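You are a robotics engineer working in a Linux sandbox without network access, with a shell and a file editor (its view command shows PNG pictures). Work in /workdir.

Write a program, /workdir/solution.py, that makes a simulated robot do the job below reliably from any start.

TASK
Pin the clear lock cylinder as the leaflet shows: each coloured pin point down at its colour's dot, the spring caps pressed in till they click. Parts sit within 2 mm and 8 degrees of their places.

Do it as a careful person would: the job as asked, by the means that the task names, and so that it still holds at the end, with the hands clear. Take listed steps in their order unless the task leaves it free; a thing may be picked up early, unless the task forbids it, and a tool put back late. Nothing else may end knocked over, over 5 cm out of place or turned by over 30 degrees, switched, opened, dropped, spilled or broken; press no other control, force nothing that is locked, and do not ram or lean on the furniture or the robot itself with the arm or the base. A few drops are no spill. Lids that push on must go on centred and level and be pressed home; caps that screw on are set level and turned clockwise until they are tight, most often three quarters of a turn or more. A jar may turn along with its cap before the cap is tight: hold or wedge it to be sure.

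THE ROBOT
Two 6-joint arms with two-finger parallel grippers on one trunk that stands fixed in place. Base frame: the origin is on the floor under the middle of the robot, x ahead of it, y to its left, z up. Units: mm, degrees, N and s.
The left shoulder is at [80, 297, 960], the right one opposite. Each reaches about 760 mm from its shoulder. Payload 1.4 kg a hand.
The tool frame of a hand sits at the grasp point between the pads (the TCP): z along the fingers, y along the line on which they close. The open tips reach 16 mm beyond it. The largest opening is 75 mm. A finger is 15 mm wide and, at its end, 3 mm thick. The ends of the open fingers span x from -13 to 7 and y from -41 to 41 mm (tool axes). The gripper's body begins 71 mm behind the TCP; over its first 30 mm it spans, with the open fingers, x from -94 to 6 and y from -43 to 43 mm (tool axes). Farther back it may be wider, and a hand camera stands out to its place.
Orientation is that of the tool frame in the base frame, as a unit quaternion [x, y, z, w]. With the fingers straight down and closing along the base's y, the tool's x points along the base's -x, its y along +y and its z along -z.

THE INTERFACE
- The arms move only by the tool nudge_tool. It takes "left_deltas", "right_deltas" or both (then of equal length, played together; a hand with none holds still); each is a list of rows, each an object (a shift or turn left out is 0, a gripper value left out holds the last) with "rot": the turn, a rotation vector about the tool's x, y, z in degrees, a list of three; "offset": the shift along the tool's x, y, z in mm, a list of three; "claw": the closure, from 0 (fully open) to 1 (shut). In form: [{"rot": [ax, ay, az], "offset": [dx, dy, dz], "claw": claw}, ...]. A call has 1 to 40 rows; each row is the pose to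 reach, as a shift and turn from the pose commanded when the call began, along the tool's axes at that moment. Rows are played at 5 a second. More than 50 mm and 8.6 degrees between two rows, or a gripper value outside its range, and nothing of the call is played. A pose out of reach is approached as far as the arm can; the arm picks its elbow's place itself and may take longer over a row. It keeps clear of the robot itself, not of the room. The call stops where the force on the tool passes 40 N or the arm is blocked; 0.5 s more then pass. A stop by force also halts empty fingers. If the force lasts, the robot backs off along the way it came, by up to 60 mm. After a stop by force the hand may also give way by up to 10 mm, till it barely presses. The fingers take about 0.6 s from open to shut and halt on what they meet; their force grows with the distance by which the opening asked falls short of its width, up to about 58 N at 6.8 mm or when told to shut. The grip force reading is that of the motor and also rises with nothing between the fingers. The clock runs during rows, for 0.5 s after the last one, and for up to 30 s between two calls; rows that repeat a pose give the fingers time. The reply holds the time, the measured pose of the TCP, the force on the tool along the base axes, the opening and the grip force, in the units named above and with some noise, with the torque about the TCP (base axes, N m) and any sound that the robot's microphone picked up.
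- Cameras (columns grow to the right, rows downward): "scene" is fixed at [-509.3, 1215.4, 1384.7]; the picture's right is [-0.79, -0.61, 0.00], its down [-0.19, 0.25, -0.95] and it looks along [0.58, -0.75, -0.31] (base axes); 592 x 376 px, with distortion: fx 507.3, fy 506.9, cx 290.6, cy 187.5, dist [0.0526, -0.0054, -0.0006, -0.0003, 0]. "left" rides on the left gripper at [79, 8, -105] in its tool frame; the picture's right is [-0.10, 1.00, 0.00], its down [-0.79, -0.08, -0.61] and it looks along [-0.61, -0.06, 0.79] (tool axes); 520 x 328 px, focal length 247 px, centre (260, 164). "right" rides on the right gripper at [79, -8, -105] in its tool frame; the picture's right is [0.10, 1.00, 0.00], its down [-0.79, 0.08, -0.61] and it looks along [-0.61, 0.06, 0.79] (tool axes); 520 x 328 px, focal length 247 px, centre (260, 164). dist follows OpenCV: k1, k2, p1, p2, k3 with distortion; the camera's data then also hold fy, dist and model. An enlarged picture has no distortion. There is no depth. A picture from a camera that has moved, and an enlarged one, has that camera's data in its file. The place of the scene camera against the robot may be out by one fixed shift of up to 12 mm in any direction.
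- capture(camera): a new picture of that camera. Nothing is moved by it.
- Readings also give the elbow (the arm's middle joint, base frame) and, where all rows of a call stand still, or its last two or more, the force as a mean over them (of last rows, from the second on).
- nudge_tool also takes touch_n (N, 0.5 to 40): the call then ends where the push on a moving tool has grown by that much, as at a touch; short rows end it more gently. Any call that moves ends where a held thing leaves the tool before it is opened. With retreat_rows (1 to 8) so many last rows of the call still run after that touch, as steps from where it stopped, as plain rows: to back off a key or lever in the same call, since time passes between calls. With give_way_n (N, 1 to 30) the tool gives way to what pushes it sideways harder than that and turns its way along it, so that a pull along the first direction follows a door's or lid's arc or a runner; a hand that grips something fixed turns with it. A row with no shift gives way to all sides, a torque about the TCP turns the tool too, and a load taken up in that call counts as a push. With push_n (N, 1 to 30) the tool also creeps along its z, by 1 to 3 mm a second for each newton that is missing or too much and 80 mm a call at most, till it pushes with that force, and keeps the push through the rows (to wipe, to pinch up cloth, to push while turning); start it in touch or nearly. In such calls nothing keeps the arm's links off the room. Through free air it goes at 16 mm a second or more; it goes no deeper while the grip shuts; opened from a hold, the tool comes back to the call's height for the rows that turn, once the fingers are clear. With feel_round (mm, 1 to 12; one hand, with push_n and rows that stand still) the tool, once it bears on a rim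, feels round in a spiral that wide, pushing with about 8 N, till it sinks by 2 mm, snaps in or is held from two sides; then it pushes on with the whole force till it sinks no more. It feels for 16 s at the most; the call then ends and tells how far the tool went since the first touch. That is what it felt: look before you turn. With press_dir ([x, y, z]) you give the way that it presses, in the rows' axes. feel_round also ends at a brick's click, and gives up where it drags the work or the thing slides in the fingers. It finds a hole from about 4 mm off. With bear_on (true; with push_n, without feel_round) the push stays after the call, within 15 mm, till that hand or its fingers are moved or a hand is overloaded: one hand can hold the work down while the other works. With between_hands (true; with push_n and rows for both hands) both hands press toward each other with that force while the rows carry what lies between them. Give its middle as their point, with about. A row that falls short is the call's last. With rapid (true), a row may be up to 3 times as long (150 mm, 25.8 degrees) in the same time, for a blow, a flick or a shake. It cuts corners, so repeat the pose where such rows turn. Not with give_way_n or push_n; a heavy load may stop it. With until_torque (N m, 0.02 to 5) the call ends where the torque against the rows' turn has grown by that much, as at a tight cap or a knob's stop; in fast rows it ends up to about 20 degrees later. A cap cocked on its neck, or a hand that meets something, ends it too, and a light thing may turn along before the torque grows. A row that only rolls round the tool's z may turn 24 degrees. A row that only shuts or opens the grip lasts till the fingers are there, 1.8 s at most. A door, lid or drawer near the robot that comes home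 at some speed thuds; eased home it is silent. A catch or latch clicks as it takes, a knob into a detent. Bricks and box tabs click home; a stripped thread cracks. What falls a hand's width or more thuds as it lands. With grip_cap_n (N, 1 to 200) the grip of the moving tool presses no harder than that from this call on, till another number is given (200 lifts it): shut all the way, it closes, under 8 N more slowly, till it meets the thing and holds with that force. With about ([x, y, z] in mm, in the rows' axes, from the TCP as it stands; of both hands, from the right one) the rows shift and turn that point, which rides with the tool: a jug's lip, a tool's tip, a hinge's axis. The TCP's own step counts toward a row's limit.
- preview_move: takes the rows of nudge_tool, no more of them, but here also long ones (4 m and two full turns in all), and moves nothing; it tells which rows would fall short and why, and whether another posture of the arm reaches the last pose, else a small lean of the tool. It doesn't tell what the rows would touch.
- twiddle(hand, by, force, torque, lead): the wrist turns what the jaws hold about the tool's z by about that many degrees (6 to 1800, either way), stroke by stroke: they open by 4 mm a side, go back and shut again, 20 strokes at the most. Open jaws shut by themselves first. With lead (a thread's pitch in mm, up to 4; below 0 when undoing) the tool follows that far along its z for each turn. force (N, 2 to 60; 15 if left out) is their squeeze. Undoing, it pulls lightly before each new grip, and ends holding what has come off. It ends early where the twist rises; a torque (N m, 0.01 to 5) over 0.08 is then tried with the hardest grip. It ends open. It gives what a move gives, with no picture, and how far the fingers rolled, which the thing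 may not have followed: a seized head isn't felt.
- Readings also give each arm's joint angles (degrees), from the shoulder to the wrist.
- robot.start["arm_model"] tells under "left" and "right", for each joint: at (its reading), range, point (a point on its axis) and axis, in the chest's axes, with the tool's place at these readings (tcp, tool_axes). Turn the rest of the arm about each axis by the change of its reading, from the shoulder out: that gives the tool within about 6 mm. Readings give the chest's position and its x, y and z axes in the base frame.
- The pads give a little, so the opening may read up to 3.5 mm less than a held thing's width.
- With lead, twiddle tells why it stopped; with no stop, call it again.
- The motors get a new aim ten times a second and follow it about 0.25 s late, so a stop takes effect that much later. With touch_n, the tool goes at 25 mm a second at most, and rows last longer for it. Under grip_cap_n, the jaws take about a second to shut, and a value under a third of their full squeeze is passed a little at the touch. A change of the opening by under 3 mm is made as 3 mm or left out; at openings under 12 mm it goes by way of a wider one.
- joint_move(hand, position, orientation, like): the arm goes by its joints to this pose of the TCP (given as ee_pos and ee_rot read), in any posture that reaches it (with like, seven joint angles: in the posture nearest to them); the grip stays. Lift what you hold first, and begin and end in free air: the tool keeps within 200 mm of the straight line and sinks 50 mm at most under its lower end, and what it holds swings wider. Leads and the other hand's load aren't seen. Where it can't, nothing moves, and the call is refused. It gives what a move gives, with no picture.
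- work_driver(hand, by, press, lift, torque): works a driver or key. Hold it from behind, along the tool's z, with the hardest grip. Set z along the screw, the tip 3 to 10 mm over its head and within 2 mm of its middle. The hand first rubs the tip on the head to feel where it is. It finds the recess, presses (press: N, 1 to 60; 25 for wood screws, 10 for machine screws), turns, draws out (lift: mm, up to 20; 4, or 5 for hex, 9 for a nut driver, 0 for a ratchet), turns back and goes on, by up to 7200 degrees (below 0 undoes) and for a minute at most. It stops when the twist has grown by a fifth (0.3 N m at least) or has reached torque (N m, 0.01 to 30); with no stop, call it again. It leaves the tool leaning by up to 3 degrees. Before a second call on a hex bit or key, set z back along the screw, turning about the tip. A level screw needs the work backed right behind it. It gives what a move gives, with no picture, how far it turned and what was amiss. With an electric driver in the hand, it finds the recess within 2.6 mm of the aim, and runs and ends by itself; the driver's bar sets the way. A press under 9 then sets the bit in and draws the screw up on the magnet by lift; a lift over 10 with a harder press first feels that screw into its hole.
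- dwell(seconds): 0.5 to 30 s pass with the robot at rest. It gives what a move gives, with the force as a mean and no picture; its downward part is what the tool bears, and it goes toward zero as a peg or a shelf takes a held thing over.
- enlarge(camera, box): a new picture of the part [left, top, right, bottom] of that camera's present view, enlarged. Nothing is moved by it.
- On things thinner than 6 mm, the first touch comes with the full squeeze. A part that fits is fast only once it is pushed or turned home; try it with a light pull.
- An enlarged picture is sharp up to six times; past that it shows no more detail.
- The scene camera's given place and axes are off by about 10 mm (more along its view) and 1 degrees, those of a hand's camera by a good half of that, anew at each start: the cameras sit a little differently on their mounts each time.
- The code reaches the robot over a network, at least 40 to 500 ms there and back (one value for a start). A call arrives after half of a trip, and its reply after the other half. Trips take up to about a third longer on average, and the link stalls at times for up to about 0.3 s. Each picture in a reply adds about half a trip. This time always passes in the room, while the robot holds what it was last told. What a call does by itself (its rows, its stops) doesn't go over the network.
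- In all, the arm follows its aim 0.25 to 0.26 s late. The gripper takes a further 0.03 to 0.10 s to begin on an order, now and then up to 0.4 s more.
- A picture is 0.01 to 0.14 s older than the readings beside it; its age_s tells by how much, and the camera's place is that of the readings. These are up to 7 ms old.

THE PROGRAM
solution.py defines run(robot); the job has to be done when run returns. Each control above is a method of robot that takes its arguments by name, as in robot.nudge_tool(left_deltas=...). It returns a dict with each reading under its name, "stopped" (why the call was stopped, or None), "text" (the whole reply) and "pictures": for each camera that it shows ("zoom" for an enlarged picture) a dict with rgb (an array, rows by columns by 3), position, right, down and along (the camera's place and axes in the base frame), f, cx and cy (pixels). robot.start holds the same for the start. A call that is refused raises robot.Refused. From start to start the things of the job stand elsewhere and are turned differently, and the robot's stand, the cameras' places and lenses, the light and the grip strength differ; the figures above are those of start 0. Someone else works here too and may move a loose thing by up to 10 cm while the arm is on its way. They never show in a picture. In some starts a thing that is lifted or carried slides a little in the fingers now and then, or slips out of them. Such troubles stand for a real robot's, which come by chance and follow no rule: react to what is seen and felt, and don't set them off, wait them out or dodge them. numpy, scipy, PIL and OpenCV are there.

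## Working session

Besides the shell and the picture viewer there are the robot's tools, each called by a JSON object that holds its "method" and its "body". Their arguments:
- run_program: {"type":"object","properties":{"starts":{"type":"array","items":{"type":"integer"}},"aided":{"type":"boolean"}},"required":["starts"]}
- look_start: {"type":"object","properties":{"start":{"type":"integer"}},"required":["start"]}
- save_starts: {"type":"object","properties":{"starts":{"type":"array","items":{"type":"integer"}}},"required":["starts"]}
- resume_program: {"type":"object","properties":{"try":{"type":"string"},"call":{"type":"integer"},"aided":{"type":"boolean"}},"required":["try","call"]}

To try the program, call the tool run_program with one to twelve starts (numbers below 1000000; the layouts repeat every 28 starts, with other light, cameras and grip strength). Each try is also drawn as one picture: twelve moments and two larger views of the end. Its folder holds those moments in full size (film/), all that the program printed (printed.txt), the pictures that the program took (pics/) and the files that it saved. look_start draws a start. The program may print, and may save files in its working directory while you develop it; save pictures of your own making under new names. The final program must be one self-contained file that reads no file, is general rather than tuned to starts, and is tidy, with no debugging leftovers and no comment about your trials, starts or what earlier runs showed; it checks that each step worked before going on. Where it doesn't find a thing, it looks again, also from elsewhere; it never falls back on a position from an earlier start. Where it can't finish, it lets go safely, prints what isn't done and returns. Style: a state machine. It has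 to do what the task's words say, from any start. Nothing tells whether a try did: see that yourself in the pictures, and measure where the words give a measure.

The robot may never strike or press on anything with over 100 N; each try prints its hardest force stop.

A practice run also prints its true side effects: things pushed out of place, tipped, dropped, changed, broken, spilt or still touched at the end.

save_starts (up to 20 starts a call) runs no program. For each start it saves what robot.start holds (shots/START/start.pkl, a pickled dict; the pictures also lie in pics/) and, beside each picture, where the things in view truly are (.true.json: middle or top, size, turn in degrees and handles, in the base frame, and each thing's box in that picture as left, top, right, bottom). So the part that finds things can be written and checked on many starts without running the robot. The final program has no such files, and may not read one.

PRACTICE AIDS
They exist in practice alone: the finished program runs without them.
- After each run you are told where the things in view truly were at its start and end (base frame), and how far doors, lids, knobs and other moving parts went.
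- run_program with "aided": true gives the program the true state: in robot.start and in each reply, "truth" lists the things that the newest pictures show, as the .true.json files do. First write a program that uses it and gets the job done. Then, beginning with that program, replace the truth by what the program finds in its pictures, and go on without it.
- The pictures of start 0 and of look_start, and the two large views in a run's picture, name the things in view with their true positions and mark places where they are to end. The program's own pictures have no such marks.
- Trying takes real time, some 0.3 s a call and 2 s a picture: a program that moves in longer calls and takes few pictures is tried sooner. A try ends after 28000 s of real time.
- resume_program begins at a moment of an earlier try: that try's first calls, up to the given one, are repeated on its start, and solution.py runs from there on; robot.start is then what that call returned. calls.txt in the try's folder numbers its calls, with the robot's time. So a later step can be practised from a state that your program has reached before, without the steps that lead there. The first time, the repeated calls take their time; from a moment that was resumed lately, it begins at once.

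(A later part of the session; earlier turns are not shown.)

```bash
cd /workdir && cat src/f_find.py src/g_plan.py
```

```text
# ---------------------------------------------------------------- finding the parts

TINTS = dict(red=(1, .38, .35), yellow=(1, .87, .3), green=(.48, 1, .57), orange=(1, .63, .33),
             blue=(.35, .54, 1), purple=(.79, .48, 1), driver=(1, .93, .86), cap=(1, .78, .35))
SIGHTS = dict(core=((120, 100), (10, 80)), key=((170, 90), (40, 90)))     # close-ups: where, how wide


def complex_of(pixels):
    return np.ascontiguousarray(pixels, np.float32).view(np.complex64)[..., 0]


def pixels_of(numbers):
    return np.ascontiguousarray(numbers, np.complex64)[..., None].view(np.float32)


def grain(view):
    """How the edges run in a picture, as doubled angles; near 1 in size where one stands out."""
    image = np.sqrt(view.smooth())
    field = ((cv2.Sobel(image, -1, 1, 0) + 1j * cv2.Sobel(image, -1, 0, 1))**2).sum(2)
    field = pixels_of(field / (np.abs(field) + 4 + .2 * cv2.blur(np.abs(field), (9, 9))))
    return cv2.blur(field, (45, 45)) - cv2.GaussianBlur(field, (0, 0), .8)


@functools.cache
def stencil(kind):
    """A turned part's outline: points and steps (along it, to its side, toward the eye), and
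    for each the end that must face the eye for it to show."""
    profile, rows = PROFILES[kind], []
    if kind == 'cap':
        rows += [(z, side, 2, 0, 2, 0, 0) for z in range(1, 20, 2) for side in (-3, 0, 3)]
        rows += [(31.5, side, 7, 5, 0, 0, 0) for side in (-3.5, 0, 3.5)]
        profile = profile[2:]
    for (z, radius), (end, other) in zip(profile, profile[1:]):
        count = min(int((end - z) / 3), 12)
        rows += [(z + s * (end - z), side * (radius + s * (other - radius)), 0,
                  (end - z) / count, side * (other - radius) / count, 0, 0)
                 for s in (np.arange(count) + .5) / max(count, 1) for side in (-1, 1)]
    rims = dict(driver=[(.8, 5.5, -1), (19.2, 5.5, 1)], cap=[(20, 5.5, -9), (36.2, 7.8, 1)],
                core=[(1, 24, -1), (128, 28, 0), (146, 28, 1)])
    for z, radius, end in rims.get(kind, [(1.5, 4, -1), (profile[-1][0] - .4, 5.8, 1)]):
        count = 12 if radius < 10 else 24
        for a in (np.arange(count) + .5) * 2 * np.pi / count:
            out = radius * np.array([np.cos(a), np.sin(a)])
            rows.append((z, *out, 0, *(out[::-1] * (-1, 1) * 2 * np.pi / count), end * (a > np.pi)))
    rows = np.array(rows, np.float32)
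    rows[:, 0] -= profile[-1][0] / 2
    return rows[:, :3].T, rows[:, 3:6].T, rows[:, 6]


def out_of_sight(points, eye):
    return screened(points, eye, [RACK_BLOCK])


def in_sight(view, points, margin=8, hidden=out_of_sight):
    seen = view.shows(view.project(points), margin)
    seen[seen] = ~hidden(points[seen], view.eye)
    return seen


def likeness(views, grains, kind, middles, axes):
    """For each pose of a part, how well its outline matches the views that show it (about 0 to 1)."""
    if len(middles) > 6000:
        return np.concatenate([likeness(views, grains, kind, middles[k:k + 6000], axes[k:k + 6000])
                               for k in range(0, len(middles), 6000)])
    points, steps, ends = stencil(kind)
    total, count = np.zeros(len(middles)), np.full(len(middles), .7)
    for view, field in zip(views, grains):
        seen = in_sight(view, middles)
        middle, axis = middles[seen], axes[seen]
        side = unit(np.cross(axis, view.eye - middle))
        centre = complex_of(view.project(middle))[:, None]
        spans = np.stack([axis, side, np.cross(side, axis)], 1)
        depths = ((spans @ view.camera[:3, 2]) * view.scale(middle)[:, None] / view.f).astype(np.float32)
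        spans = (complex_of(view.project(middle[:, None] + spans)) - centre) * (1 + depths)
        at = spans @ points / (1 + depths @ points)
        along = spans @ steps - at * (depths @ steps)
        facing = np.sign(((view.eye - middle) * axis).sum(1))[:, None]
        along *= (ends == 0) | (ends == facing)
        length = np.abs(along) + 1e-6
        found = complex_of(sample(field, pixels_of(centre + at)))
        total[seen] += ((found * along.conj()**2).real / length).sum(1) / length.sum(1)
        count[seen] += 1
    return total / count * (1.2 if kind == 'cap' else 1)


def terrain(points):
    """The height of what a small part would rest on under each point."""
    height = ground(points).astype(float)
    for local, boxes in ((points, [*HOLDER_BLOCKS, RACK_BLOCK]), (Lock.from_kit(points), [PLINTH])):
        for box in boxes:
            height[((local[..., :2] > box[:2]) & (local[..., :2] < box[3:5])).all(-1)] = box[5]
    return height


def resting(kind, spots, yaws, slopes):
    """Middles and axes of a part that lies at the spots, sloping more or less over any step."""
    part = Part(kind, pose())
    along, radii = part.balls()[:, 2] - part.length / 2, part.balls()[:, 3]
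    flat = np.stack([np.cos(yaws), np.sin(yaws), 0 * yaws], -1)
    under = terrain(spots[:, None] + 1.2 * along[:, None] * flat[:, None])
    rise = (under[:, -1] - under[:, 0]) * slopes + radii[-1] - radii[0]
    axes = unit(flat + rise[:, None] / (along[-1] - along[0] + 5) * EZ)
    return np.c_[spots[:, :2], (under + radii - along * axes[:, 2:]).max(1)], axes


def sunk(kind, middles, axes):
    """How far each pose would have the part stuck in the bench or a fixture, or an end afloat."""
    part, upright = Part(kind, pose()), np.abs(axes[:, 2]) > .98
    balls = np.tile(part.balls()[[[0, 1], [3, 4]]], (len(middles), 1, 1, 1))
    balls[..., :3] = middles[:, None, None] + (balls[..., 2:3] - part.length / 2) * axes[:, None, None]
    room = np.sort(clearance(balls, far=8))
    afloat = np.where(upright, room[:, 0], room[:, 1] - 6 * np.abs(axes[:, 2]))
    in_holder = upright & (norm(middles[:, None, :2] - HOLDERS).min(1) < 2)
    return (np.maximum(-room[:, 0] - 1.2, 0) + np.maximum(afloat - 1.5, 0) / 2) * ~in_holder


def peaks(points, scores, apart, count):
    """Indices of the best points that keep a distance from each other."""
    order, found = np.argsort(-scores)[:20000], []
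    while len(order) and len(found) < count:
        found.append(order[0])
        order = order[norm(points[order] - points[order[0]]) > apart]
    return np.array(found, int)


def climb(score, middles, axes, shift, tilt, rng, draws):
    """Improves each pose by ever finer random steps; returns the poses and their scores."""
    rows = np.arange(len(middles))
    for width in .65**np.arange(6):
        steps = width * rng.normal(size=(2, len(rows), draws, 3))
        steps[:, :, 0] = 0
        moved, tilted = middles[:, None] + shift * steps[0], unit(axes[:, None] + tilt * steps[1])
        scores = score(moved.reshape(-1, 3), tilted.reshape(-1, 3)).reshape(-1, draws)
        best = scores.argmax(1)
        middles, axes = moved[rows, best], tilted[rows, best]
    return middles, axes, scores.max(1)


def busy_spots(views, grains, spots):
    """Those of the spots round which the views show edges that run in several directions."""
    total, count = np.zeros(len(spots)), np.full(len(spots), .3)
    for view, field in zip(views, grains):
        mixed = cv2.blur(norm(field), (35, 35)) - norm(cv2.blur(field, (35, 35)))
        seen = in_sight(view, spots)
        total[seen] += sample(mixed, view.project(spots[seen]))
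        count[seen] += 1
    return spots[total / count > .045]


def white_of(view):
    """The colour that the grey mat has in a view."""
    pixels = view.project(np.mgrid[-150:130:12, -290:330:12, MAT_Z:MAT_Z + 1].reshape(3, -1).T)
    mat = sample(view.rgb, pixels)[view.shows(pixels)] + 1.
    mat = mat / mat.max(1, keepdims=True)
    mat = mat[mat.min(1) > .75]
    return np.median(mat, 0) if len(mat) > 5 else np.ones(3)


def tints(views, clouds, hidden=out_of_sight):
    """The colour of each cloud of points, brightness aside; glare counts for little."""
    total = np.full((len(clouds), 3), 1e-6)
    for view in views:
        rgb = sample(view.rgb, view.project(clouds)) + 1.
        weight = np.interp(rgb.max(2), (15, 60, 240, 254), (.03, 1, 1, .03))
        weight *= in_sight(view, clouds.reshape(-1, 3), 2, hidden).reshape(weight.shape)
        rgb /= white_of(view)
        total += (rgb * (weight / rgb.max(2))[..., None]).sum(1)
    return total / total.max(1, keepdims=True)


def discord(views, kind, middles, axes, hidden=out_of_sight):
    """How far the colour that the views show at each pose is from the kind's own."""
    cloud = np.random.default_rng(0).uniform(-2.5, 2.5, (16, 3))
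    seen = 1 - tints(views, (middles + (PROFILES[kind][-1][0] / 2 - 7) * axes)[:, None] + cloud, hidden)
    wanted = 1 - np.array(TINTS[kind])
    depth = np.clip(seen @ wanted / (wanted @ wanted), *((0, 2.5) if kind == 'driver' else (.5, 1.4)))
    return norm(seen - depth[:, None] * wanted)


class Search:
    """Looks for loose parts in a set of views."""

    def __init__(self, views):
        self.views, self.rng = views, np.random.default_rng(0)
        self.fine = [grain(view) for view in views]
        self.coarse, self.broad = ([cv2.GaussianBlur(field, (0, 0), blur) for field in self.fine]
                                   for blur in (1.8, 5))

    def score(self, kind, middles, axes):
        unlikely = 0
        if kind != 'core':
            perched = (terrain(middles) > MAT_Z) & (axes[:, 2] < .98)
            unlikely = .05 * sunk(kind, middles, axes) + .07 * perched
        return likeness(self.views, self.fine, kind, middles, axes) - unlikely

    def lying(self, kind, spots, turns, count):
        """The most promising ways for a part to lie at the spots."""
        yaws = (np.arange(turns) + self.rng.random((len(spots), 1))) * 2 * np.pi / turns
        middles, axes = resting(kind, np.repeat(spots, turns, 0), yaws.ravel(),
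                                self.rng.uniform(.3, 1.6, yaws.size))
        scores = likeness(self.views, self.broad if kind == 'core' else self.coarse, kind, middles, axes)
        best = peaks(middles + 6 * axes, scores, 6, count)
        return middles[best], axes[best]

    def refine(self, kind, middles, axes, shift, tilt):
        """The best few of many rough poses, made exact, as (score, part)."""
        score = functools.partial(self.score, kind)
        for draws, kept in ((30, 20), (150, 12)):
            middles, axes, scores = climb(score, middles, axes, shift, tilt, self.rng, draws)
            if kind != 'core':
                scores -= 1.2 * np.maximum(discord(self.views, kind, middles, axes) - .06, 0)
            best = peaks(middles + 6 * axes, scores, 4, kept)
            middles, axes, scores = middles[best], axes[best], scores[best]
        return [(value, Part.at(kind, middle, axis)) for value, middle, axis in zip(scores, middles, axes)]

    def small(self, kinds, spots):
        """Candidates for pins and caps at the spots, as (score, part)."""
        spots, found, lying = busy_spots(self.views, self.fine, spots), [], {}
        for kind in kinds if len(spots) else []:
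            length = PROFILES[kind][-1][0]
            shape = kind if kind == 'cap' else 'driver' if length < 24 else 'orange'
            if shape not in lying:
                lying[shape] = self.lying(shape, spots, *((18, 250) if kind == 'cap' else (9, 60)))
            middles, axes = lying[shape]
            if kind in PIN_LENGTH:
                middles, axes = np.tile(middles, (2, 1)), np.vstack([axes, -axes])
            found += self.refine(kind, middles, axes, 2, np.array([.15, .15, .25]))
            middles = np.c_[spots[:, :2], ground(spots) + length / 2]
            axes = np.tile(-EZ if kind == 'cap' else EZ, (len(spots), 1))
            best = peaks(middles, likeness(self.views, self.coarse, kind, middles, axes), 8, 30)
            found += self.refine(kind, middles[best], axes[best], np.array([1, 1, 0]), 0)
        return found

    def stowed(self):
        """Candidates for the key in its stand, the core in its cradle and caps in their rack."""
        parts = [Part(kind, pose(ALONG_BORE, at)) for kind, at in STOWED.items()]
        parts += [Part('cap', pose(at=(x, y, RACK_Z - CAP_SHANK))) for x, y in RACK]
        fits = [part.fit(self.views, np.diag([.5, .5, .5, 1, 1, 1])**2) for part in parts]
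        return [(share - .25, part) for part, share in fits]

    def core(self, spots):
        """Candidates for the core, each rolled so that its mark lies where the views show red."""
        middles, axes = self.lying('core', spots, 48, 100)
        middles, axes = np.vstack([middles, middles - 18 * axes]), np.tile(axes, (2, 1))
        rolls = np.array([pose(turn(roll * EZ)) for roll in range(-100, 101, 2)])
        stripe, found = np.array([(0, 28, z, 0) for z in range(133, 144)], float), []
        for score, core in self.refine('core', middles, axes, 3, .07)[:4]:
            seen = tints(self.views, carried(core.frame @ rolls, stripe)[..., :3])
            redness = seen[:, 0] - seen[:, 1] + .5 * seen[:, 2]
            redness -= cv2.blur(redness, (1, 15)).ravel()
            core = Part('core', core.frame @ rolls[redness.argmax()])
            core, share = core.fit(self.views, np.diag([1.5, 1.5, 1.5, 2, 2, 4])**2)
            found.append(((score + share + redness.max()) / 3.2, core))
        return found

    def candidates(self, kinds, middle, reach):
        """Candidates for parts of these kinds within reach of a place."""
        fine, coarse = (spots[norm((spots - middle)[:, :2]) < reach] for spots in map(bench_spots, (3, 6)))
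        found = self.stowed() + self.small([kind for kind in kinds if kind in TINTS], fine)
        return found + self.core(coarse[coarse[:, 1] < -40]) if 'core' in kinds else found


def bench_spots(step):
    return np.mgrid[BENCH_FRONT - 30:150:step, -520:470:step, 18:19].reshape(3, -1).T.astype(float)


def sights_of(part):
    """The close-ups that a part is measured in, as (point, span)."""
    return [(part.tip + z * part.axis, span)
            for z, span in SIGHTS.get(part.kind, [(part.length / 2, part.length + 20)])]


def refit(part, views, shift, hidden=screened):
    """Fits a part that may be off by shift mm, keeping it on what it stands or lies on."""
    def fit(guess, *doubt):
        return guess.fit(views, np.diag(doubt)**2, hidden=hidden)

    if not part.small:
        return fit(part, shift, shift / 2, shift, .5, 1, 2)
    if abs(part.axis[2]) > .98:
        return fit(part, shift, shift, .2, .3, .3, .1)
    leaning = fit(part, shift, .7, shift, 3, 3 * shift, .1)
    if abs(part.axis[2]) > .25 or np.ptp(terrain(apply(part.frame, part.balls()[:, :3]))):
        return leaning
    middles, axes = resting(part.kind, part.middle[None], np.radians([heading(part.axis)]), 1)
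    flat = fit(Part.at(part.kind, middles[0], axes[0]), shift, .2, shift, .7, 3 * shift, .1)
    return flat if flat[1] > leaning[1] - .08 else leaning


def best_fit(part, fit, guesses, good):
    """What fit(guess, shift) makes of a part's pose or, where that is clearly better, of other guesses."""
    def merit(result):
        found, share = result
< truncated lines 294-348 >
...are > .55 and discord(views, part.kind, found.middle[None], found.axis, plated)[0] < .22


def dot_colours(views):
    """The colours of the dots in the chambers' order, and by how much that beats the next best."""
    disc = np.random.default_rng(0).uniform(-2.3, 2.3, (20, 3)) * (1, 1, 0)
    seen = unit(1 - tints(views, Lock.to_kit([(DOT_X, y, DOT_Z) for y in CHAMBERS])[:, None] + disc))
    ranked = sorted((sum(norm(dot - unit(1 - np.array(TINTS[colour]))) for dot, colour in zip(seen, order)),
                     order) for order in itertools.permutations(PIN_LENGTH))
    return ranked[0][1], ranked[1][0] - ranked[0][0]


def overlap(a, b):
    ours, theirs = (carried(part.frame, part.balls()) for part in (a, b))
    return (norm(ours[:, None, :3] - theirs[:, :3]) < .65 * (ours[:, 3:] + theirs[:, 3])).any()


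def select(candidates, wanted, known, least):
    """The best candidates that fill the wanted numbers of each kind without overlapping."""
    wanted, chosen = collections.Counter(wanted), []
    for score, part in sorted(candidates, key=lambda entry: -entry[0]):
        if score > least and wanted[part.kind] and not any(overlap(part, other) for other in known + chosen):
            wanted[part.kind] -= 1
            chosen.append(part)
    return chosen
# ---------------------------------------------------------------- choosing grips and viewpoints

Grip = collections.namedtuple('Grip', 'frame width cost')
Stand = collections.namedtuple('Stand', 'cost tool gap')
Plan = collections.namedtuple('Plan', 'cost arm grip pick site')
EASY, HOPELESS = 14, 70                     # costs of plans


def pinch(axes, on_part, on_pads):
    """The tool's pose that brings a point between the pads to a point of the part."""
    return pose(axes, np.subtract(on_part, axes @ on_pads))


@functools.cache
def grips(kind):
    """The ways to hold a part, as tool poses in its frame."""
    found, level = [], ALONG_BORE.T
    if kind == 'core':
        for tilt, lean in itertools.product(range(0, 60, 10), range(-40, 41, 8)):
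            cost = abs(tilt - 35) / 20 + abs(lean) / 20
            found += [Grip(pinch(level @ attitude(way, tilt, lean), z * EZ, (-3, 0, 2)), width, cost + extra)
                      for way, z, width, extra in ((90, 140, 56, 1), (90, 144, 56, 3),
                                                   (90, 85, 49.4, 0), (-90, 75, 49.4, 0))]
    elif kind == 'key':
        found += [Grip(pinch(level @ attitude(90, tilt), BOW - 4 * EZ, (-3, 0, 2)), 2 * KEY_HALF,
                       abs(tilt - 35) / 20) for tilt in range(20, 61, 5)]
        for slant, tilt, deep in itertools.product((30, 35, 40), range(15, 55, 5), (8, 10)):
            axes = level @ attitude(0, tilt, slant)
            shoulder = ((0, 12.3, KEY_SHOULDER) - BOW) @ axes[:, 1]
            found.append(Grip(pinch(axes, BOW + (shoulder - BOW_R) / 2 * axes[:, 1], (0, 0, deep)),
                              shoulder + BOW_R, deep / 2 + abs(tilt - 25) / 20))
    else:
        top, width = PROFILES[kind][-1][0], 2 * PROFILES[kind][-2][1]
        ways = [(tilt, 0, top - down, width, (5 - min(down, 5))**2 / 5 + abs(tilt - 25) / 25)
                for tilt in range(-110, 151, 5) for down in (1, 3, 5, 8)[:4 - (kind == 'cap')]]
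        ways += [(0, lean, top / 2, top, 3) for lean in (-90, 90)]
        if kind == 'cap':
            ways += [(side * tilt, 0, z, 10.2, 2) for side in (-1, 1) for tilt in (70, 90, 110) for z in (7, 12)]
        else:
            ways += [(tilt, lean, top - 3, width + 4, abs(lean) / 2)
                     for tilt in range(30, 61, 5) for lean in (-40, -30, -20, 20, 30, 40)]
        found += [Grip(pinch(attitude(0, tilt, lean), z * EZ, (1, 0, 9 + shallow)), across, cost + shallow)
                  for tilt, lean, z, across, cost in ways for shallow in (0, 2, 4)]
    return found


SPINS = np.array([pose(turn([0, 0, a])) for a in range(0, 360, 10)])


class Site:
    """Where a part is taken or let go: its poses there (one will do), and the way in and out."""

    def __init__(self, name, frames, approach, costs=0, chamber=None):
        self.name, self.frames, self.approach = name, np.array(frames), np.array(approach)
        self.costs, self.chamber = np.array(costs), chamber
        self.stands = {}

    def tools(self, arm, holds):
        """The tool's poses, and what they cost, for each of a stack of holds on the part."""
        tools, costs = self.frames @ holds[:, None], self.costs
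        if self.name == 'chamber':
            sink = sink_of(holds)[:, None]
            tools[..., 2, 3] -= sink
            costs = costs + np.where(sink > 5, (10 - sink)**2 / 3, np.inf)
        return tools, costs + posture_cost(arm, tools, self.approach)

    def stand(self, arm, grip, rods):
        """The best pose and opening of the hand here, for one grip."""
        key = arm, grip.frame.tobytes()
        if key not in self.stands:
            (tools,), (costs,) = self.tools(arm, grip.frame[None])
            self.stands[key] = best_stand(tools, costs, self.approach, grip.width, rods)
        return self.stands[key]


def mouth_of(chamber):
    return Lock.to_kit((LOCK_X, CHAMBERS[chamber], LOCK_TOP))


def seat_of(kind, short=0):
    """The pose of core or key when it is so many millimetres short of home."""
    return Lock.frame @ pose(ALONG_BORE, SEATED[kind] - short * EY)


def chamber_site(k):
    return Site('chamber', shifted(SPINS, mouth_of(k)), 24 * EZ, chamber=k)


def bore_site(kind):
    return Site('bore', [seat_of(kind, short) for short in (6, 14)],
                (TRAVEL[kind] + 8) * seat_of(kind)[:3, 2], (0, 1))


def site_of(part):
    """The place where a part is; a driver may be taken by either end."""
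    if not part.small:
        return Site('mat', [part.frame], 45 * EZ)
    ways = [part] + [part.reversed()] * (part.kind == 'driver')
    return Site('mat', np.vstack([way.frame @ SPINS for way in ways]), 30 * EZ)


def free_places(kind, rods, count, rng):
    """Poses in which a part could lie on the mat with room all round it, its grips facing up."""
    spots = rng.uniform((BOARD[0] + 45, BOARD[2] + 45, 0), (BOARD[1] - 45, BOARD[3] - 45, 0), (3000, 3))
    middles, axes = resting(kind, spots, rng.uniform(-np.pi, np.pi, len(spots)), 1)
    length, radius = PROFILES[kind][-1]
    line = middles[:, None] + np.linspace(-.5, .5, 7)[:, None] * length * axes[:, None]
    line[..., 2] = MAT_Z + radius + 8
    room = clearance(np.dstack([line, np.zeros(line.shape[:2])]), rods, FIXTURES[:-1], far=50)
    free = (room > radius + 12) & (terrain(line) == MAT_Z).all(1)
    frames = np.array([Part.at(kind, *place).frame for place in zip(middles[free], axes[free][:count])])
    return frames.reshape(-1, 4, 4) @ pose(turn(-90 * EZ * (kind != 'core')))


def refuge(kind, rods, rng):
    """Where a held part can be put down: the key in its stand, any other on the mat."""
    if kind == 'key':
        return Site('mat', [pose(ALONG_BORE, STOWED[kind])], 45 * EZ)
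    frames = free_places(kind, rods, 200 if kind == 'core' else 30, rng)
    if kind != 'core':
        upright = [pose(at=(*frame[:2, 3], MAT_Z)) for frame in frames]
        frames = np.vstack([frame @ SPINS[::3] for frame in (*frames, *upright)])
    return Site('mat', frames, 40 * EZ)


def reach_of(grip):
    """How far a small part that stands upright reaches below the fingers."""
    balls = carried(grip, hand_balls(0)[:16])
    return (balls[..., 2] - balls[..., 3]).min(-1)


def sink_of(grip):
    """How deep into a hole the part is taken before it is let go."""
    return np.minimum(reach_of(grip) - 1.5, 10)


def posture_cost(arm, tools, approach):
    """For a stack of poses, each reached by a straight approach: infinite where out of reach."""
    cost = 0
    for share in (0, 1):
        q = arm.solve(shifted(tools, share * approach))
        room = np.minimum(joint_room(q), np.nan_to_num(q[..., 2] - 22) / 2)
        cost = cost + np.where(room > 3, np.maximum(14 - room, 0)**2 / 30
                               + (q[..., 4] / 40)**2 + (q[..., 5] / 90)**2, np.inf)
    for tool in arm.shunned:
        alike = np.interp((tools * tool)[..., :3, :3].sum((-1, -2)), (2.7, 3), (0, 1))
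        cost = cost + 10 * alike * (norm((tools - tool)[..., :3, 3]) < 45)
    return cost


def backed(tools, height):
    """Poses drawn back upward in the pads' own plane, so that the fingers clear what is between them."""
    tools = tools.copy()
    tools[..., :3, 3] += height * unit(EZ - tools[..., 2:3, 1] * tools[..., :3, 1])
    return tools


def opened(tools, by):
    """Poses raised so that the lower finger, opened by so much, is no lower than when shut."""
    tools = tools.copy()
    tools[..., 2, 3] += by / 2 * np.abs(tools[..., 2, 1])
    return tools


def best_stand(tools, costs, approach, width, rods):
    """The cheapest of the tool's poses once crowding is counted, with the opening to use."""
    hopeful = np.argsort(costs)[:min(40, np.isfinite(costs).sum())]
    best = Stand(np.inf, None, None)
    for spare, extra in ((10, 0), (6, 3)) if width else ((0, 0),):
        if len(hopeful) and costs.min() + extra < best.cost:
            gap, there = min(width + spare, FULL_GAP), opened(tools[hopeful], spare * (width < 45))
            sweep = np.array([shifted(there, share * approach) for share in (0, .3, 1)]
                             + [backed(there, share * approach[2]) for share in (.4, 1)])
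            room = clearance(carried(sweep, hand_balls(gap)), rods, far=6).min(0)
            total = costs[hopeful] + extra + np.interp(room, (-.81, -.8, .5, 1.5, 3, 5), (1e9, 40, 13, 6, 2, 0))
            if total.min() < min(best.cost, 1e3):
                best = Stand(total.min(), tools[hopeful[total.argmin()]], gap)
    return best


def best_plan(arms, kind, source, target, rods, limit):
    """The cheapest way to take a part from site to site, if there is one under the limit."""
    options, best = grips(kind), None
    holds, own = np.array([grip.frame for grip in options]), np.array([grip.cost for grip in options])
    first, second = (np.array([site.tools(arm, holds)[1].min(1) for arm in arms]) for site in (source, target))
    least = own + first + second
    for which, k in zip(*np.unravel_index(np.argsort(least, None), least.shape)):
        if least[which, k] >= limit - .5:
            break
        arm, grip = arms[which], options[k]
        pick = source.stand(arm, grip, rods)
        if grip.cost + pick.cost + second[which, k] < limit:
            cost = grip.cost + pick.cost + target.stand(arm, grip, rods).cost
            if cost < limit:
                best, limit = Plan(cost, arm, grip, pick, target), cost
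    return best


def relay_plan(arms, kind, source, target, rods, limit, rng):
    """A plan to lay a part down where it can be taken better; its cost is that of both legs."""
    best = None
    for attempt in range(40):
        stops = Site('mat', free_places(kind, rods, 4 + 80 // (1 + attempt), rng), source.approach)
        onward = best_plan([arms[attempt % 2]], kind, stops, target, rods, min(limit, 25))
        if onward:
            stop = site_of(Part(kind, onward.pick.tool @ inv(onward.grip.frame)))
            first = best_plan(arms, kind, source, stop, rods, limit - onward.cost)
            if first:
                limit = first.cost + onward.cost
                best = first._replace(cost=limit)
        if best and best.cost < 3 * attempt + 12:
            break
    return best


def best_touch(arms, point, way, rods):
    """An arm, a tool pose and a point of the shut fingers with which to press on a point."""
    if way[2]:
        pad, choices = (1.7, 0, FINGER_TIP), itertools.product(range(-60, 61, 10), range(-10, 50, 5), [0])
    else:
        pad, choices = (-1, 4, 8), itertools.product((-15, 0, 15), range(0, 55, 5), range(0, 30, 5))
    choices = np.array(list(choices))
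    tools = np.array([pinch(attitude(*choice), point, pad) for choice in choices])
    stands = {arm: best_stand(tools, posture_cost(arm, tools, -15 * way) + np.abs(choices) @ (.02, .06, .05),
                              -15 * way, 0, rods) for arm in arms}
    arm = min(arms, key=lambda arm: stands[arm].cost + 3 * (arm is not arms[0]))
    if stands[arm].tool is None:
        raise Trouble('no hand can press there')
    return arm, stands[arm].tool, np.array(pad)


@functools.cache
def glances():
    """Tool axes, each with a direction in the picture's free half and a share of the distance."""
    draws = np.random.default_rng(0).uniform((-170, -30, -45, -.6, -.42, .9),
                                             (170, 80, 45, .6, -.2, 1.5), (5000, 6))
    return (np.array([attitude(*draw[:3]) for draw in draws]),
            unit(np.c_[draws[:, 3:5], np.ones(len(draws))]), draws[:, 5])


def viewpoint(arm, point, distance, fault, rods, room=18):
    """Joint readings from which the camera sees a point; fault(eyes) rates the camera's places."""
    axes, sights, shares = glances()
    eyes = point - np.einsum('nij,nj->ni', axes @ arm.lens[:3, :3], sights) * shares[:, None] * distance
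    tools = np.tile(np.eye(4), (len(axes), 1, 1))
    tools[:, :3, :3], tools[:, :3, 3] = axes, eyes - axes @ arm.lens[:3, 3]
    q = arm.solve(tools)
    cost = fault(eyes) + 20 * shares + np.abs(q - arm.q).max(1) / 12 + (q[:, 4] / 25)**2
    fit = (joint_room(q) > 5) & (q[:, 2] > 35) & (q[:, 2] < 150) & (tools[:, 2, 3] > 70)
    order = np.nonzero(fit)[0][np.argsort(cost[fit])]
    for some in np.array_split(order, 1 + len(order) // 40) if len(order) else []:
        free = clearance(carried(tools[some], hand_balls(arm.gap)), rods, far=room + 1) > room
        if free.any():
            return q[some[free.argmax()]]
    raise Trouble(f'the {arm.name} camera finds no place to look from')


def vantages(arms, spots, weights, count, rng):
    """Arms and joint readings from which, taken together, the spots are seen best from above."""
    options = []
    for arm in arms:
        draws = rng.uniform((-140, -30, -20, -230, -480), (140, 15, 20, 50, 480), (2500, 5))
        tools = np.array([pose(attitude(*draw[:3]), (*draw[3:], 180)) for draw in draws])
        q = arm.solve(tools)
        view = copy.deepcopy(arm.wide)
        view.hide([apply(inv(arm.lens), hull) for hull in hand_hulls(0, 4)])
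        for k in np.nonzero((joint_room(q) > 5) & (q[:, 2] > 40) & (q[:, 2] < 140))[0]:
            view.camera = tools[k] @ arm.lens
            seen = view.shows(view.project(spots), 15) & ~screened(spots, view.eye, [RACK_BLOCK])
            options.append((arm, q[k], view.eye, seen * unit(view.eye - spots)[:, 2]**4))
    chosen = []
    for _ in range(count):
        best = max(options, key=lambda option: weights @ option[3])
        weights = weights * (1 - .6 * best[3])
        options = [option for option in options if norm(option[2] - best[2]) > 90]
        chosen.append(best)
    return [option[:2] for option in sorted(chosen, key=lambda o: (o[0].name, o[1][5] > 0, o[2][1]))]
```

```bash
cd /workdir && cat src/h_job.py | head -330
```

```text
# ---------------------------------------------------------------- the job

KIT = collections.Counter(core=1, key=1, driver=6, cap=6, **dict.fromkeys(PIN_LENGTH, 1))
BENCH_MIDDLE = np.array([-50, 100, 0])
MOST_SETBACKS = 30


class Job:
    """The state machine. Each state is a method that returns the next one."""

    def __init__(self, robot):
        self.robot = robot
        self.arms = [Arm(robot, 'left'), Arm(robot, 'right')]
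        self.arms[0].other, self.arms[1].other = self.arms[::-1]
        self.rng = np.random.default_rng(1)
        self.loose = []                             # parts whose places are known, not yet fitted
        self.seated = {}                            # core and key, once they are in
        self.stacks = [[] for _ in CHAMBERS]        # what each chamber holds
        self.clicked = set()                        # chambers whose caps are home
        self.dots = None                            # each chamber's colour
        self.last_seen = None                       # where a part went missing
        self.ghosts = []                            # parts that were not where they seemed to be
        self.pending = None                         # the state that a setback must not skip
        self.arm = self.part = self.plan = self.site = self.goal = self.gap = None
        self.layer = self.tries = self.setbacks = 0

    # ---- getting about

    def parts(self):
        return self.loose + [part.moved(Lock.frame) for part in sum(self.stacks, [*self.seated.values()])]

    def rods(self, but=None):
        return (rods_of(part for part in self.parts() if part is not but)
                + body_rods(*[arm.root[:3, 3] for arm in self.arms]))

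    def go(self, arm, q, gap=None):
        """Takes an arm to other joint readings by a free way, the other arm resting at home."""
        if joint_room(q) < -2:
            raise Trouble(f'the {arm.name} hand cannot reach')
        if q is not arm.home:
            self.park(arm.other)
        self.arm = arm
        rods = self.rods() + [(ball[:3], EZ, ball[3], ball[3] + 10) for ball in arm.other.balls()]
        balls = np.vstack([hand_balls(width) for width in {arm.gap, arm.gap if gap is None else gap}])
        if arm.held:
            balls = np.vstack([balls, carried(arm.held.frame, arm.held.balls())])

        def room(path):
            return clearance(np.array([np.vstack([carried(arm.tool(at), balls), link_balls(arm.root, at)])
                                       for at in path]), rods)

        if not arm.travel(*arm.route(q, room), gap=gap):
            raise Trouble(f'the {arm.name} arm was stopped on its way')

    def park(self, arm):
        if np.abs(arm.q - arm.home).max() > 5:
            self.go(arm, arm.home)

    def peer(self, point, sight, distance):
        """Brings the camera that suits best to look at a point along a direction."""
        def fault(eyes):
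            return 100 * norm(unit(point - eyes) - unit(sight))

        places = [(arm, viewpoint(arm, point, distance, fault, self.rods())) for arm in self.arms]
        arm, q = min(places, key=lambda place: fault(apply(place[0].tool(place[1]), place[0].lens[:3, 3]))
                     + 20 * (place[0] is not self.arm))
        self.go(arm, q)
        return arm

    def watch(self, arm, *sights):
        """Close-ups, each given as (point, span), with the hand's place corrected by them."""
        views = [arm.snap(), *[arm.close_up(point, span) for point, span in sights]]
        arm.locate(views, self.rods() + (arm.load().rods() if arm.held else []))
        return views[1:]

    # ---- finding the kit and the hands' true places

    def find_kit(self, arm):
        ahead = -25 * arm.side
        if arm.other.in_kit is not None:
            ahead = heading(apply(arm.other.shoulder @ inv(arm.other.root), (-90, 40, 0)) - arm.shoulder[:3, 3])
        for posture, sweep in itertools.product(((22, 88, 76), (5, 100, 72), (30, 70, 70)), (0, -15, 15)):
            arm.travel(np.array([ahead + sweep * arm.side, *posture, 0, 0]))
            view = arm.snap()
            view.camera = shifted(arm.shoulder @ forward(arm.q) @ arm.mount, -BENCH_HEIGHT * EZ)
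            camera = find_kit(view)
            if camera is not None:
                arm.in_kit = shifted(arm.shoulder, camera[:3, 3] - view.eye - BENCH_HEIGHT * EZ)
                x, information, *_ = fit_camera([view], camera, np.diag([1, 1, 1, .2, .2, .2])**2)
                arm.learn(camera @ twist(x), information)
                return
        raise Trouble(f'the {arm.name} camera does not find the kit')

    def calibrate(self, arm):
        """Looks at the kit from ever more different postures, then at the fingers."""
        rng, matched = np.random.default_rng(0), 0
        for _ in range(20000):
            target = rng.uniform((-120, 100 * arm.side, MAT_Z), (0, 160 + 100 * arm.side, MAT_Z))
            axes = attitude(rng.uniform(-100, 100), rng.uniform(-25, 25), rng.normal() * 12)
            sight, lens = axes @ (-.45, 0, .89), axes @ arm.mount[:3, 3]
            distance = (rng.uniform(180, 215) + lens[2] - MAT_Z) / sight[2]
            q = arm.solve(pose(axes, target + sight * distance - lens))
            if joint_room(q) > 2 and q[2] < 135 and abs(q[4]) < 40 and np.abs(q - arm.q).max() < 25 + 20 * matched:
                arm.travel(q)
                matched += arm.locate([arm.snap()])
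                if matched >= 7:
                    arm.learn_fingers()
                    if arm.knows_fingers:
                        return
        raise Trouble(f'the {arm.name} hand cannot be calibrated')

    def wake(self):
        for arm in self.arms:
            arm.anchor()
            arm.travel(arm.home, gap=0)
        for arm in self.arms:
            if not arm.knows_fingers:
                self.find_kit(arm)
                self.calibrate(arm)
                arm.travel(arm.home, gap=0)
        return self.survey

    # ---- finding the parts

    def overlook(self, count, middle, spread):
        """Views down on the bench, most of them round a place."""
        spots = bench_spots(30)
        weights = 1 / (1 + (norm(spots[:, :2] - middle[:2]) / spread)**4)
        views = []
        for arm, q in vantages(self.arms, spots, weights, count, self.rng):
            self.go(arm, q, gap=0)
            views.append(arm.panorama())
            arm.locate(views[-1:], self.rods())
        return views

    def missing(self):
        return KIT - collections.Counter(part.kind for part in self.parts())

    def survey(self):
        """Looks for the missing parts: first where one was last seen, then all over the bench."""
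        rounds, views = [(11, BENCH_MIDDLE, 400, .2)], []
        if self.last_seen is not None:
            rounds[:0] = [(3, self.last_seen, 80, .33), (3, self.last_seen, 160, .3)]
        self.last_seen = None
        for count, middle, spread, least in rounds:
            if not self.missing():
                break
            views += self.overlook(count, middle, spread)
            candidates = [(score - .08 * sum(overlap(part, ghost) for ghost in self.ghosts), part)
                          for score, part in Search(views).candidates(self.missing(), middle, 1.7 * spread)]
            self.loose += [refit(part, views, 1)[0]
                           for part in select(candidates, self.missing(), self.parts(), least)]
        return self.choose if self.dots else self.read_dots

    def read_dots(self):
        middle, views = Lock.to_kit([DOT_X, np.mean(CHAMBERS), DOT_Z]), []
        for sight in ((1, 0, -.8), (1, .6, -1.5), (1, -.6, -.5)):
            views += self.watch(self.peer(middle, sight, 230), (middle, 90))
            order, margin = dot_colours(views)
            if margin > .25:
                self.dots = order
                return self.choose
        raise Trouble('the dots cannot be read')

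    # ---- taking a part

    def kind_for(self, chamber):
        return (self.dots[chamber], 'driver', 'cap')[self.layer]

    def due(self):
        """The kinds and sites of which one is to be done next, by the leaflet's order."""
        for kind in ('core', 'key'):
            if kind not in self.seated:
                return [(kind, bore_site(kind))]
        self.layer = min(*map(len, self.stacks), 2)
        return [(self.kind_for(k), chamber_site(k))
                for k, stack in enumerate(self.stacks) if len(stack) == self.layer]

    def choose(self):
        """Settles on a part and a plan for it: straight to its site, or by way of a better place."""
        due, options = self.due(), []
        self.pending, self.tries = None, 0
        if not due or self.setbacks >= MOST_SETBACKS:
            return self.finish
        for part in sorted(self.loose, key=lambda part: (part.axis[2] > .9) == (part.kind == 'cap')):
            sites = sorted((site for kind, site in due if kind == part.kind),
                           key=lambda site: abs(site.frames[0, 1, 3] - part.middle[1]))
            source = site_of(part)
            for site in sites[:1] + sites[1:][-1:]:
                plan = best_plan(self.arms, part.kind, source, site, self.rods(part), HOPELESS)
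                options.append((plan.cost if plan else HOPELESS, plan, part, source, site))
                if options[-1][0] < EASY:
                    self.part, self.plan = part, plan
                    return self.approach
        for cost, plan, part, source, site in sorted(options, key=lambda option: option[0]):
            if cost > EASY + 8:
                plan = relay_plan(self.arms, part.kind, source, site, self.rods(part),
                                  cost - 2 if plan else 2 * cost, self.rng) or plan
            if plan:
                self.part, self.plan = part, plan
                return self.approach
        if 'key' in self.seated:
            self.pending = self.inspect
        raise Trouble(f'no {due[0][0]} is found within reach')

    def approach(self):
        """Brings the open fingers over the part and makes sure of how it lies."""
        arm, part, pick = self.plan.arm, self.part, self.plan.pick
        self.go(arm, arm.solve(backed(pick.tool, site_of(part).approach[2])), pick.gap)
        found = confirm(part, self.watch(arm, *sights_of(part)), self.rods(part))
        if found is None:
            self.loose.remove(part)
            self.ghosts.append(part)
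            self.last_seen = part.middle
            raise Trouble(f'the {part.kind} is not where it was seen')
        change = found.frame @ inv(part.frame)
        if part.small:
            change = pose(swing(part.axis, found.axis), found.middle) @ pose(at=-part.middle)
        much = norm(found.middle - part.middle) > 4 or norm(turn_of(change)) > 10
        part.frame, self.goal = found.frame, change @ pick.tool
        if much:
            raise Trouble(f'the {part.kind} lies otherwise than was thought')
        return self.grasp

    def grasp(self):
        arm, part, grip = self.arm, self.part, self.plan.grip
        around = opened(self.goal, (self.plan.pick.gap - grip.width) * part.small)
        if not arm.glide(around, 6) or arm.miss(around, 9 * EZ)[2] < -5:
            raise Trouble(f'the fingers cannot get down to the {part.kind}')
        arm.trim(around, 9 * EZ, (1, 1, 1), 2)
        if around[2, 3] > self.goal[2, 3] + .7:
            arm.glide(self.goal)
        held = Part(part.kind, inv(arm.tool()) @ self.goal @ inv(grip.frame))
        arm.grip(0)
        if not max(grip.width - 7, 2) < arm.gap < grip.width + 2:
            arm.grip(self.plan.pick.gap)
            raise Trouble(f'the fingers missed the {part.kind}')
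        self.loose.remove(part)
        arm.held, self.site = squared(held), self.plan.site
        arm.glide(shifted(self.goal, site_of(part).approach), 6)
        return self.carry

    def gauge(self):
        """Finds how the held part sits in the fingers, and by how much that has changed."""
        arm, before = self.arm, self.arm.held
        if self.site.name == 'chamber':
            self.watch(arm, (mouth_of(self.site.chamber), 70))
        else:
            self.watch(arm)
        views = [arm.close_up(*sight) for sight in sights_of(arm.load())]
        found = fit_in_hand(before, arm.tool(), views)
        if found is None and self.site.name != 'mat':
            raise Trouble(f'the {before.kind} is not seen in the fingers')
        arm.held = found or before
        return angle(arm.held.axis, before.axis) + norm(arm.held.middle - before.middle)

    def carry(self):
        """Takes the held part to where its way into the site begins."""
        arm, site = self.arm, self.site
        for _ in range(3):
            stand = site.stand(arm, self.plan.grip._replace(frame=inv(arm.held.frame)), self.rods())
            if stand.tool is None:
                raise Trouble(f'the {arm.held.kind} cannot be put in place as it is held')
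            self.goal, self.gap = stand.tool @ arm.held.frame, stand.gap
            self.go(arm, arm.solve(shifted(stand.tool, site.approach)))
            if self.gauge() < 8:
                break
        return dict(bore=self.slide_in, chamber=self.drop_in, mat=self.lay_down)[site.name]

    # ---- letting it go where it belongs

    def let_go(self, clear):
        """Opens the fingers and takes the hand to a pose clear of the part."""
        self.arm.held = None
        self.arm.grip(self.gap)
        self.arm.glide(clear, 6)

    def fitted(self, check):
        """Notes that a part has gone in, and which state is to make sure of it."""
        self.pending, self.ghosts = check, []
        for arm in self.arms:
            arm.shunned, arm.sounds = [], ''

    def lay_down(self):
        arm = self.arm
        tool = self.goal @ inv(arm.held.frame)
        arm.glide(shifted(tool, 3 * EZ), 6)
        arm.trim(shifted(tool, 2 * EZ), arm.held.middle, (3, 3, 1.5), 1.5, 3)
        arm.glide(shifted(tool, -.5 * EZ), 1)
        self.loose.insert(0, Part(arm.held.kind, self.goal))
        self.let_go(backed(arm.tool(), self.site.approach[2]))
        return self.choose

    def slide_in(self):
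        """Feels the core into the housing, or the key into the core, and slides it along."""
        arm, kind = self.arm, self.arm.held.kind
        way, last = TRAVEL[kind], (inv(seat_of(kind)) @ self.goal)[2, 3]
        inward = Lock.frame[:3, 1]

        def short():
            return apply(inv(seat_of(kind)), arm.load().tip)[2]

        def tool(back):
            return seat_of(kind, back) @ inv(arm.held.frame)

        def feel(rest, push, sideways):
            toward = unit(arm.miss(tool(short()), nose)[:3])
            arm.lean(rest, nose, sweeping(push * inward, sideways * toward))

        for _ in range(5):
            nose = apply(arm.held.frame, NOSE[kind])
            arm.trim(tool(way + 4), nose, (.7, 1.5, .8), .8, 4)
            arm.glide(tool(way - 2), 3)
            rest = arm.aim
            for sideways in (1.2, 1.6, 2, 2.4):
                if short() > way - 4:
                    feel(rest, 1.2, sideways)
            stalls = 0 if short() < way - 3 else 3
            while stalls < 3 and short() > last + 4:
                before = short()
                arm.glide(tool(max(before - 20, last)), 5, push=arm.give(arm.q, nose, 1.5 * inward))
                if short() > before - 3:
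                    feel(arm.aim, 2 + stalls, 2)
                stalls = stalls + 1 if short() > before - 3 else 0
            if stalls < 3 or short() < last + 25:
                break
            arm.glide(tool(way + 12), 5)
            self.gauge()
        else:
            raise Trouble(f'the {kind} does not go in')
```

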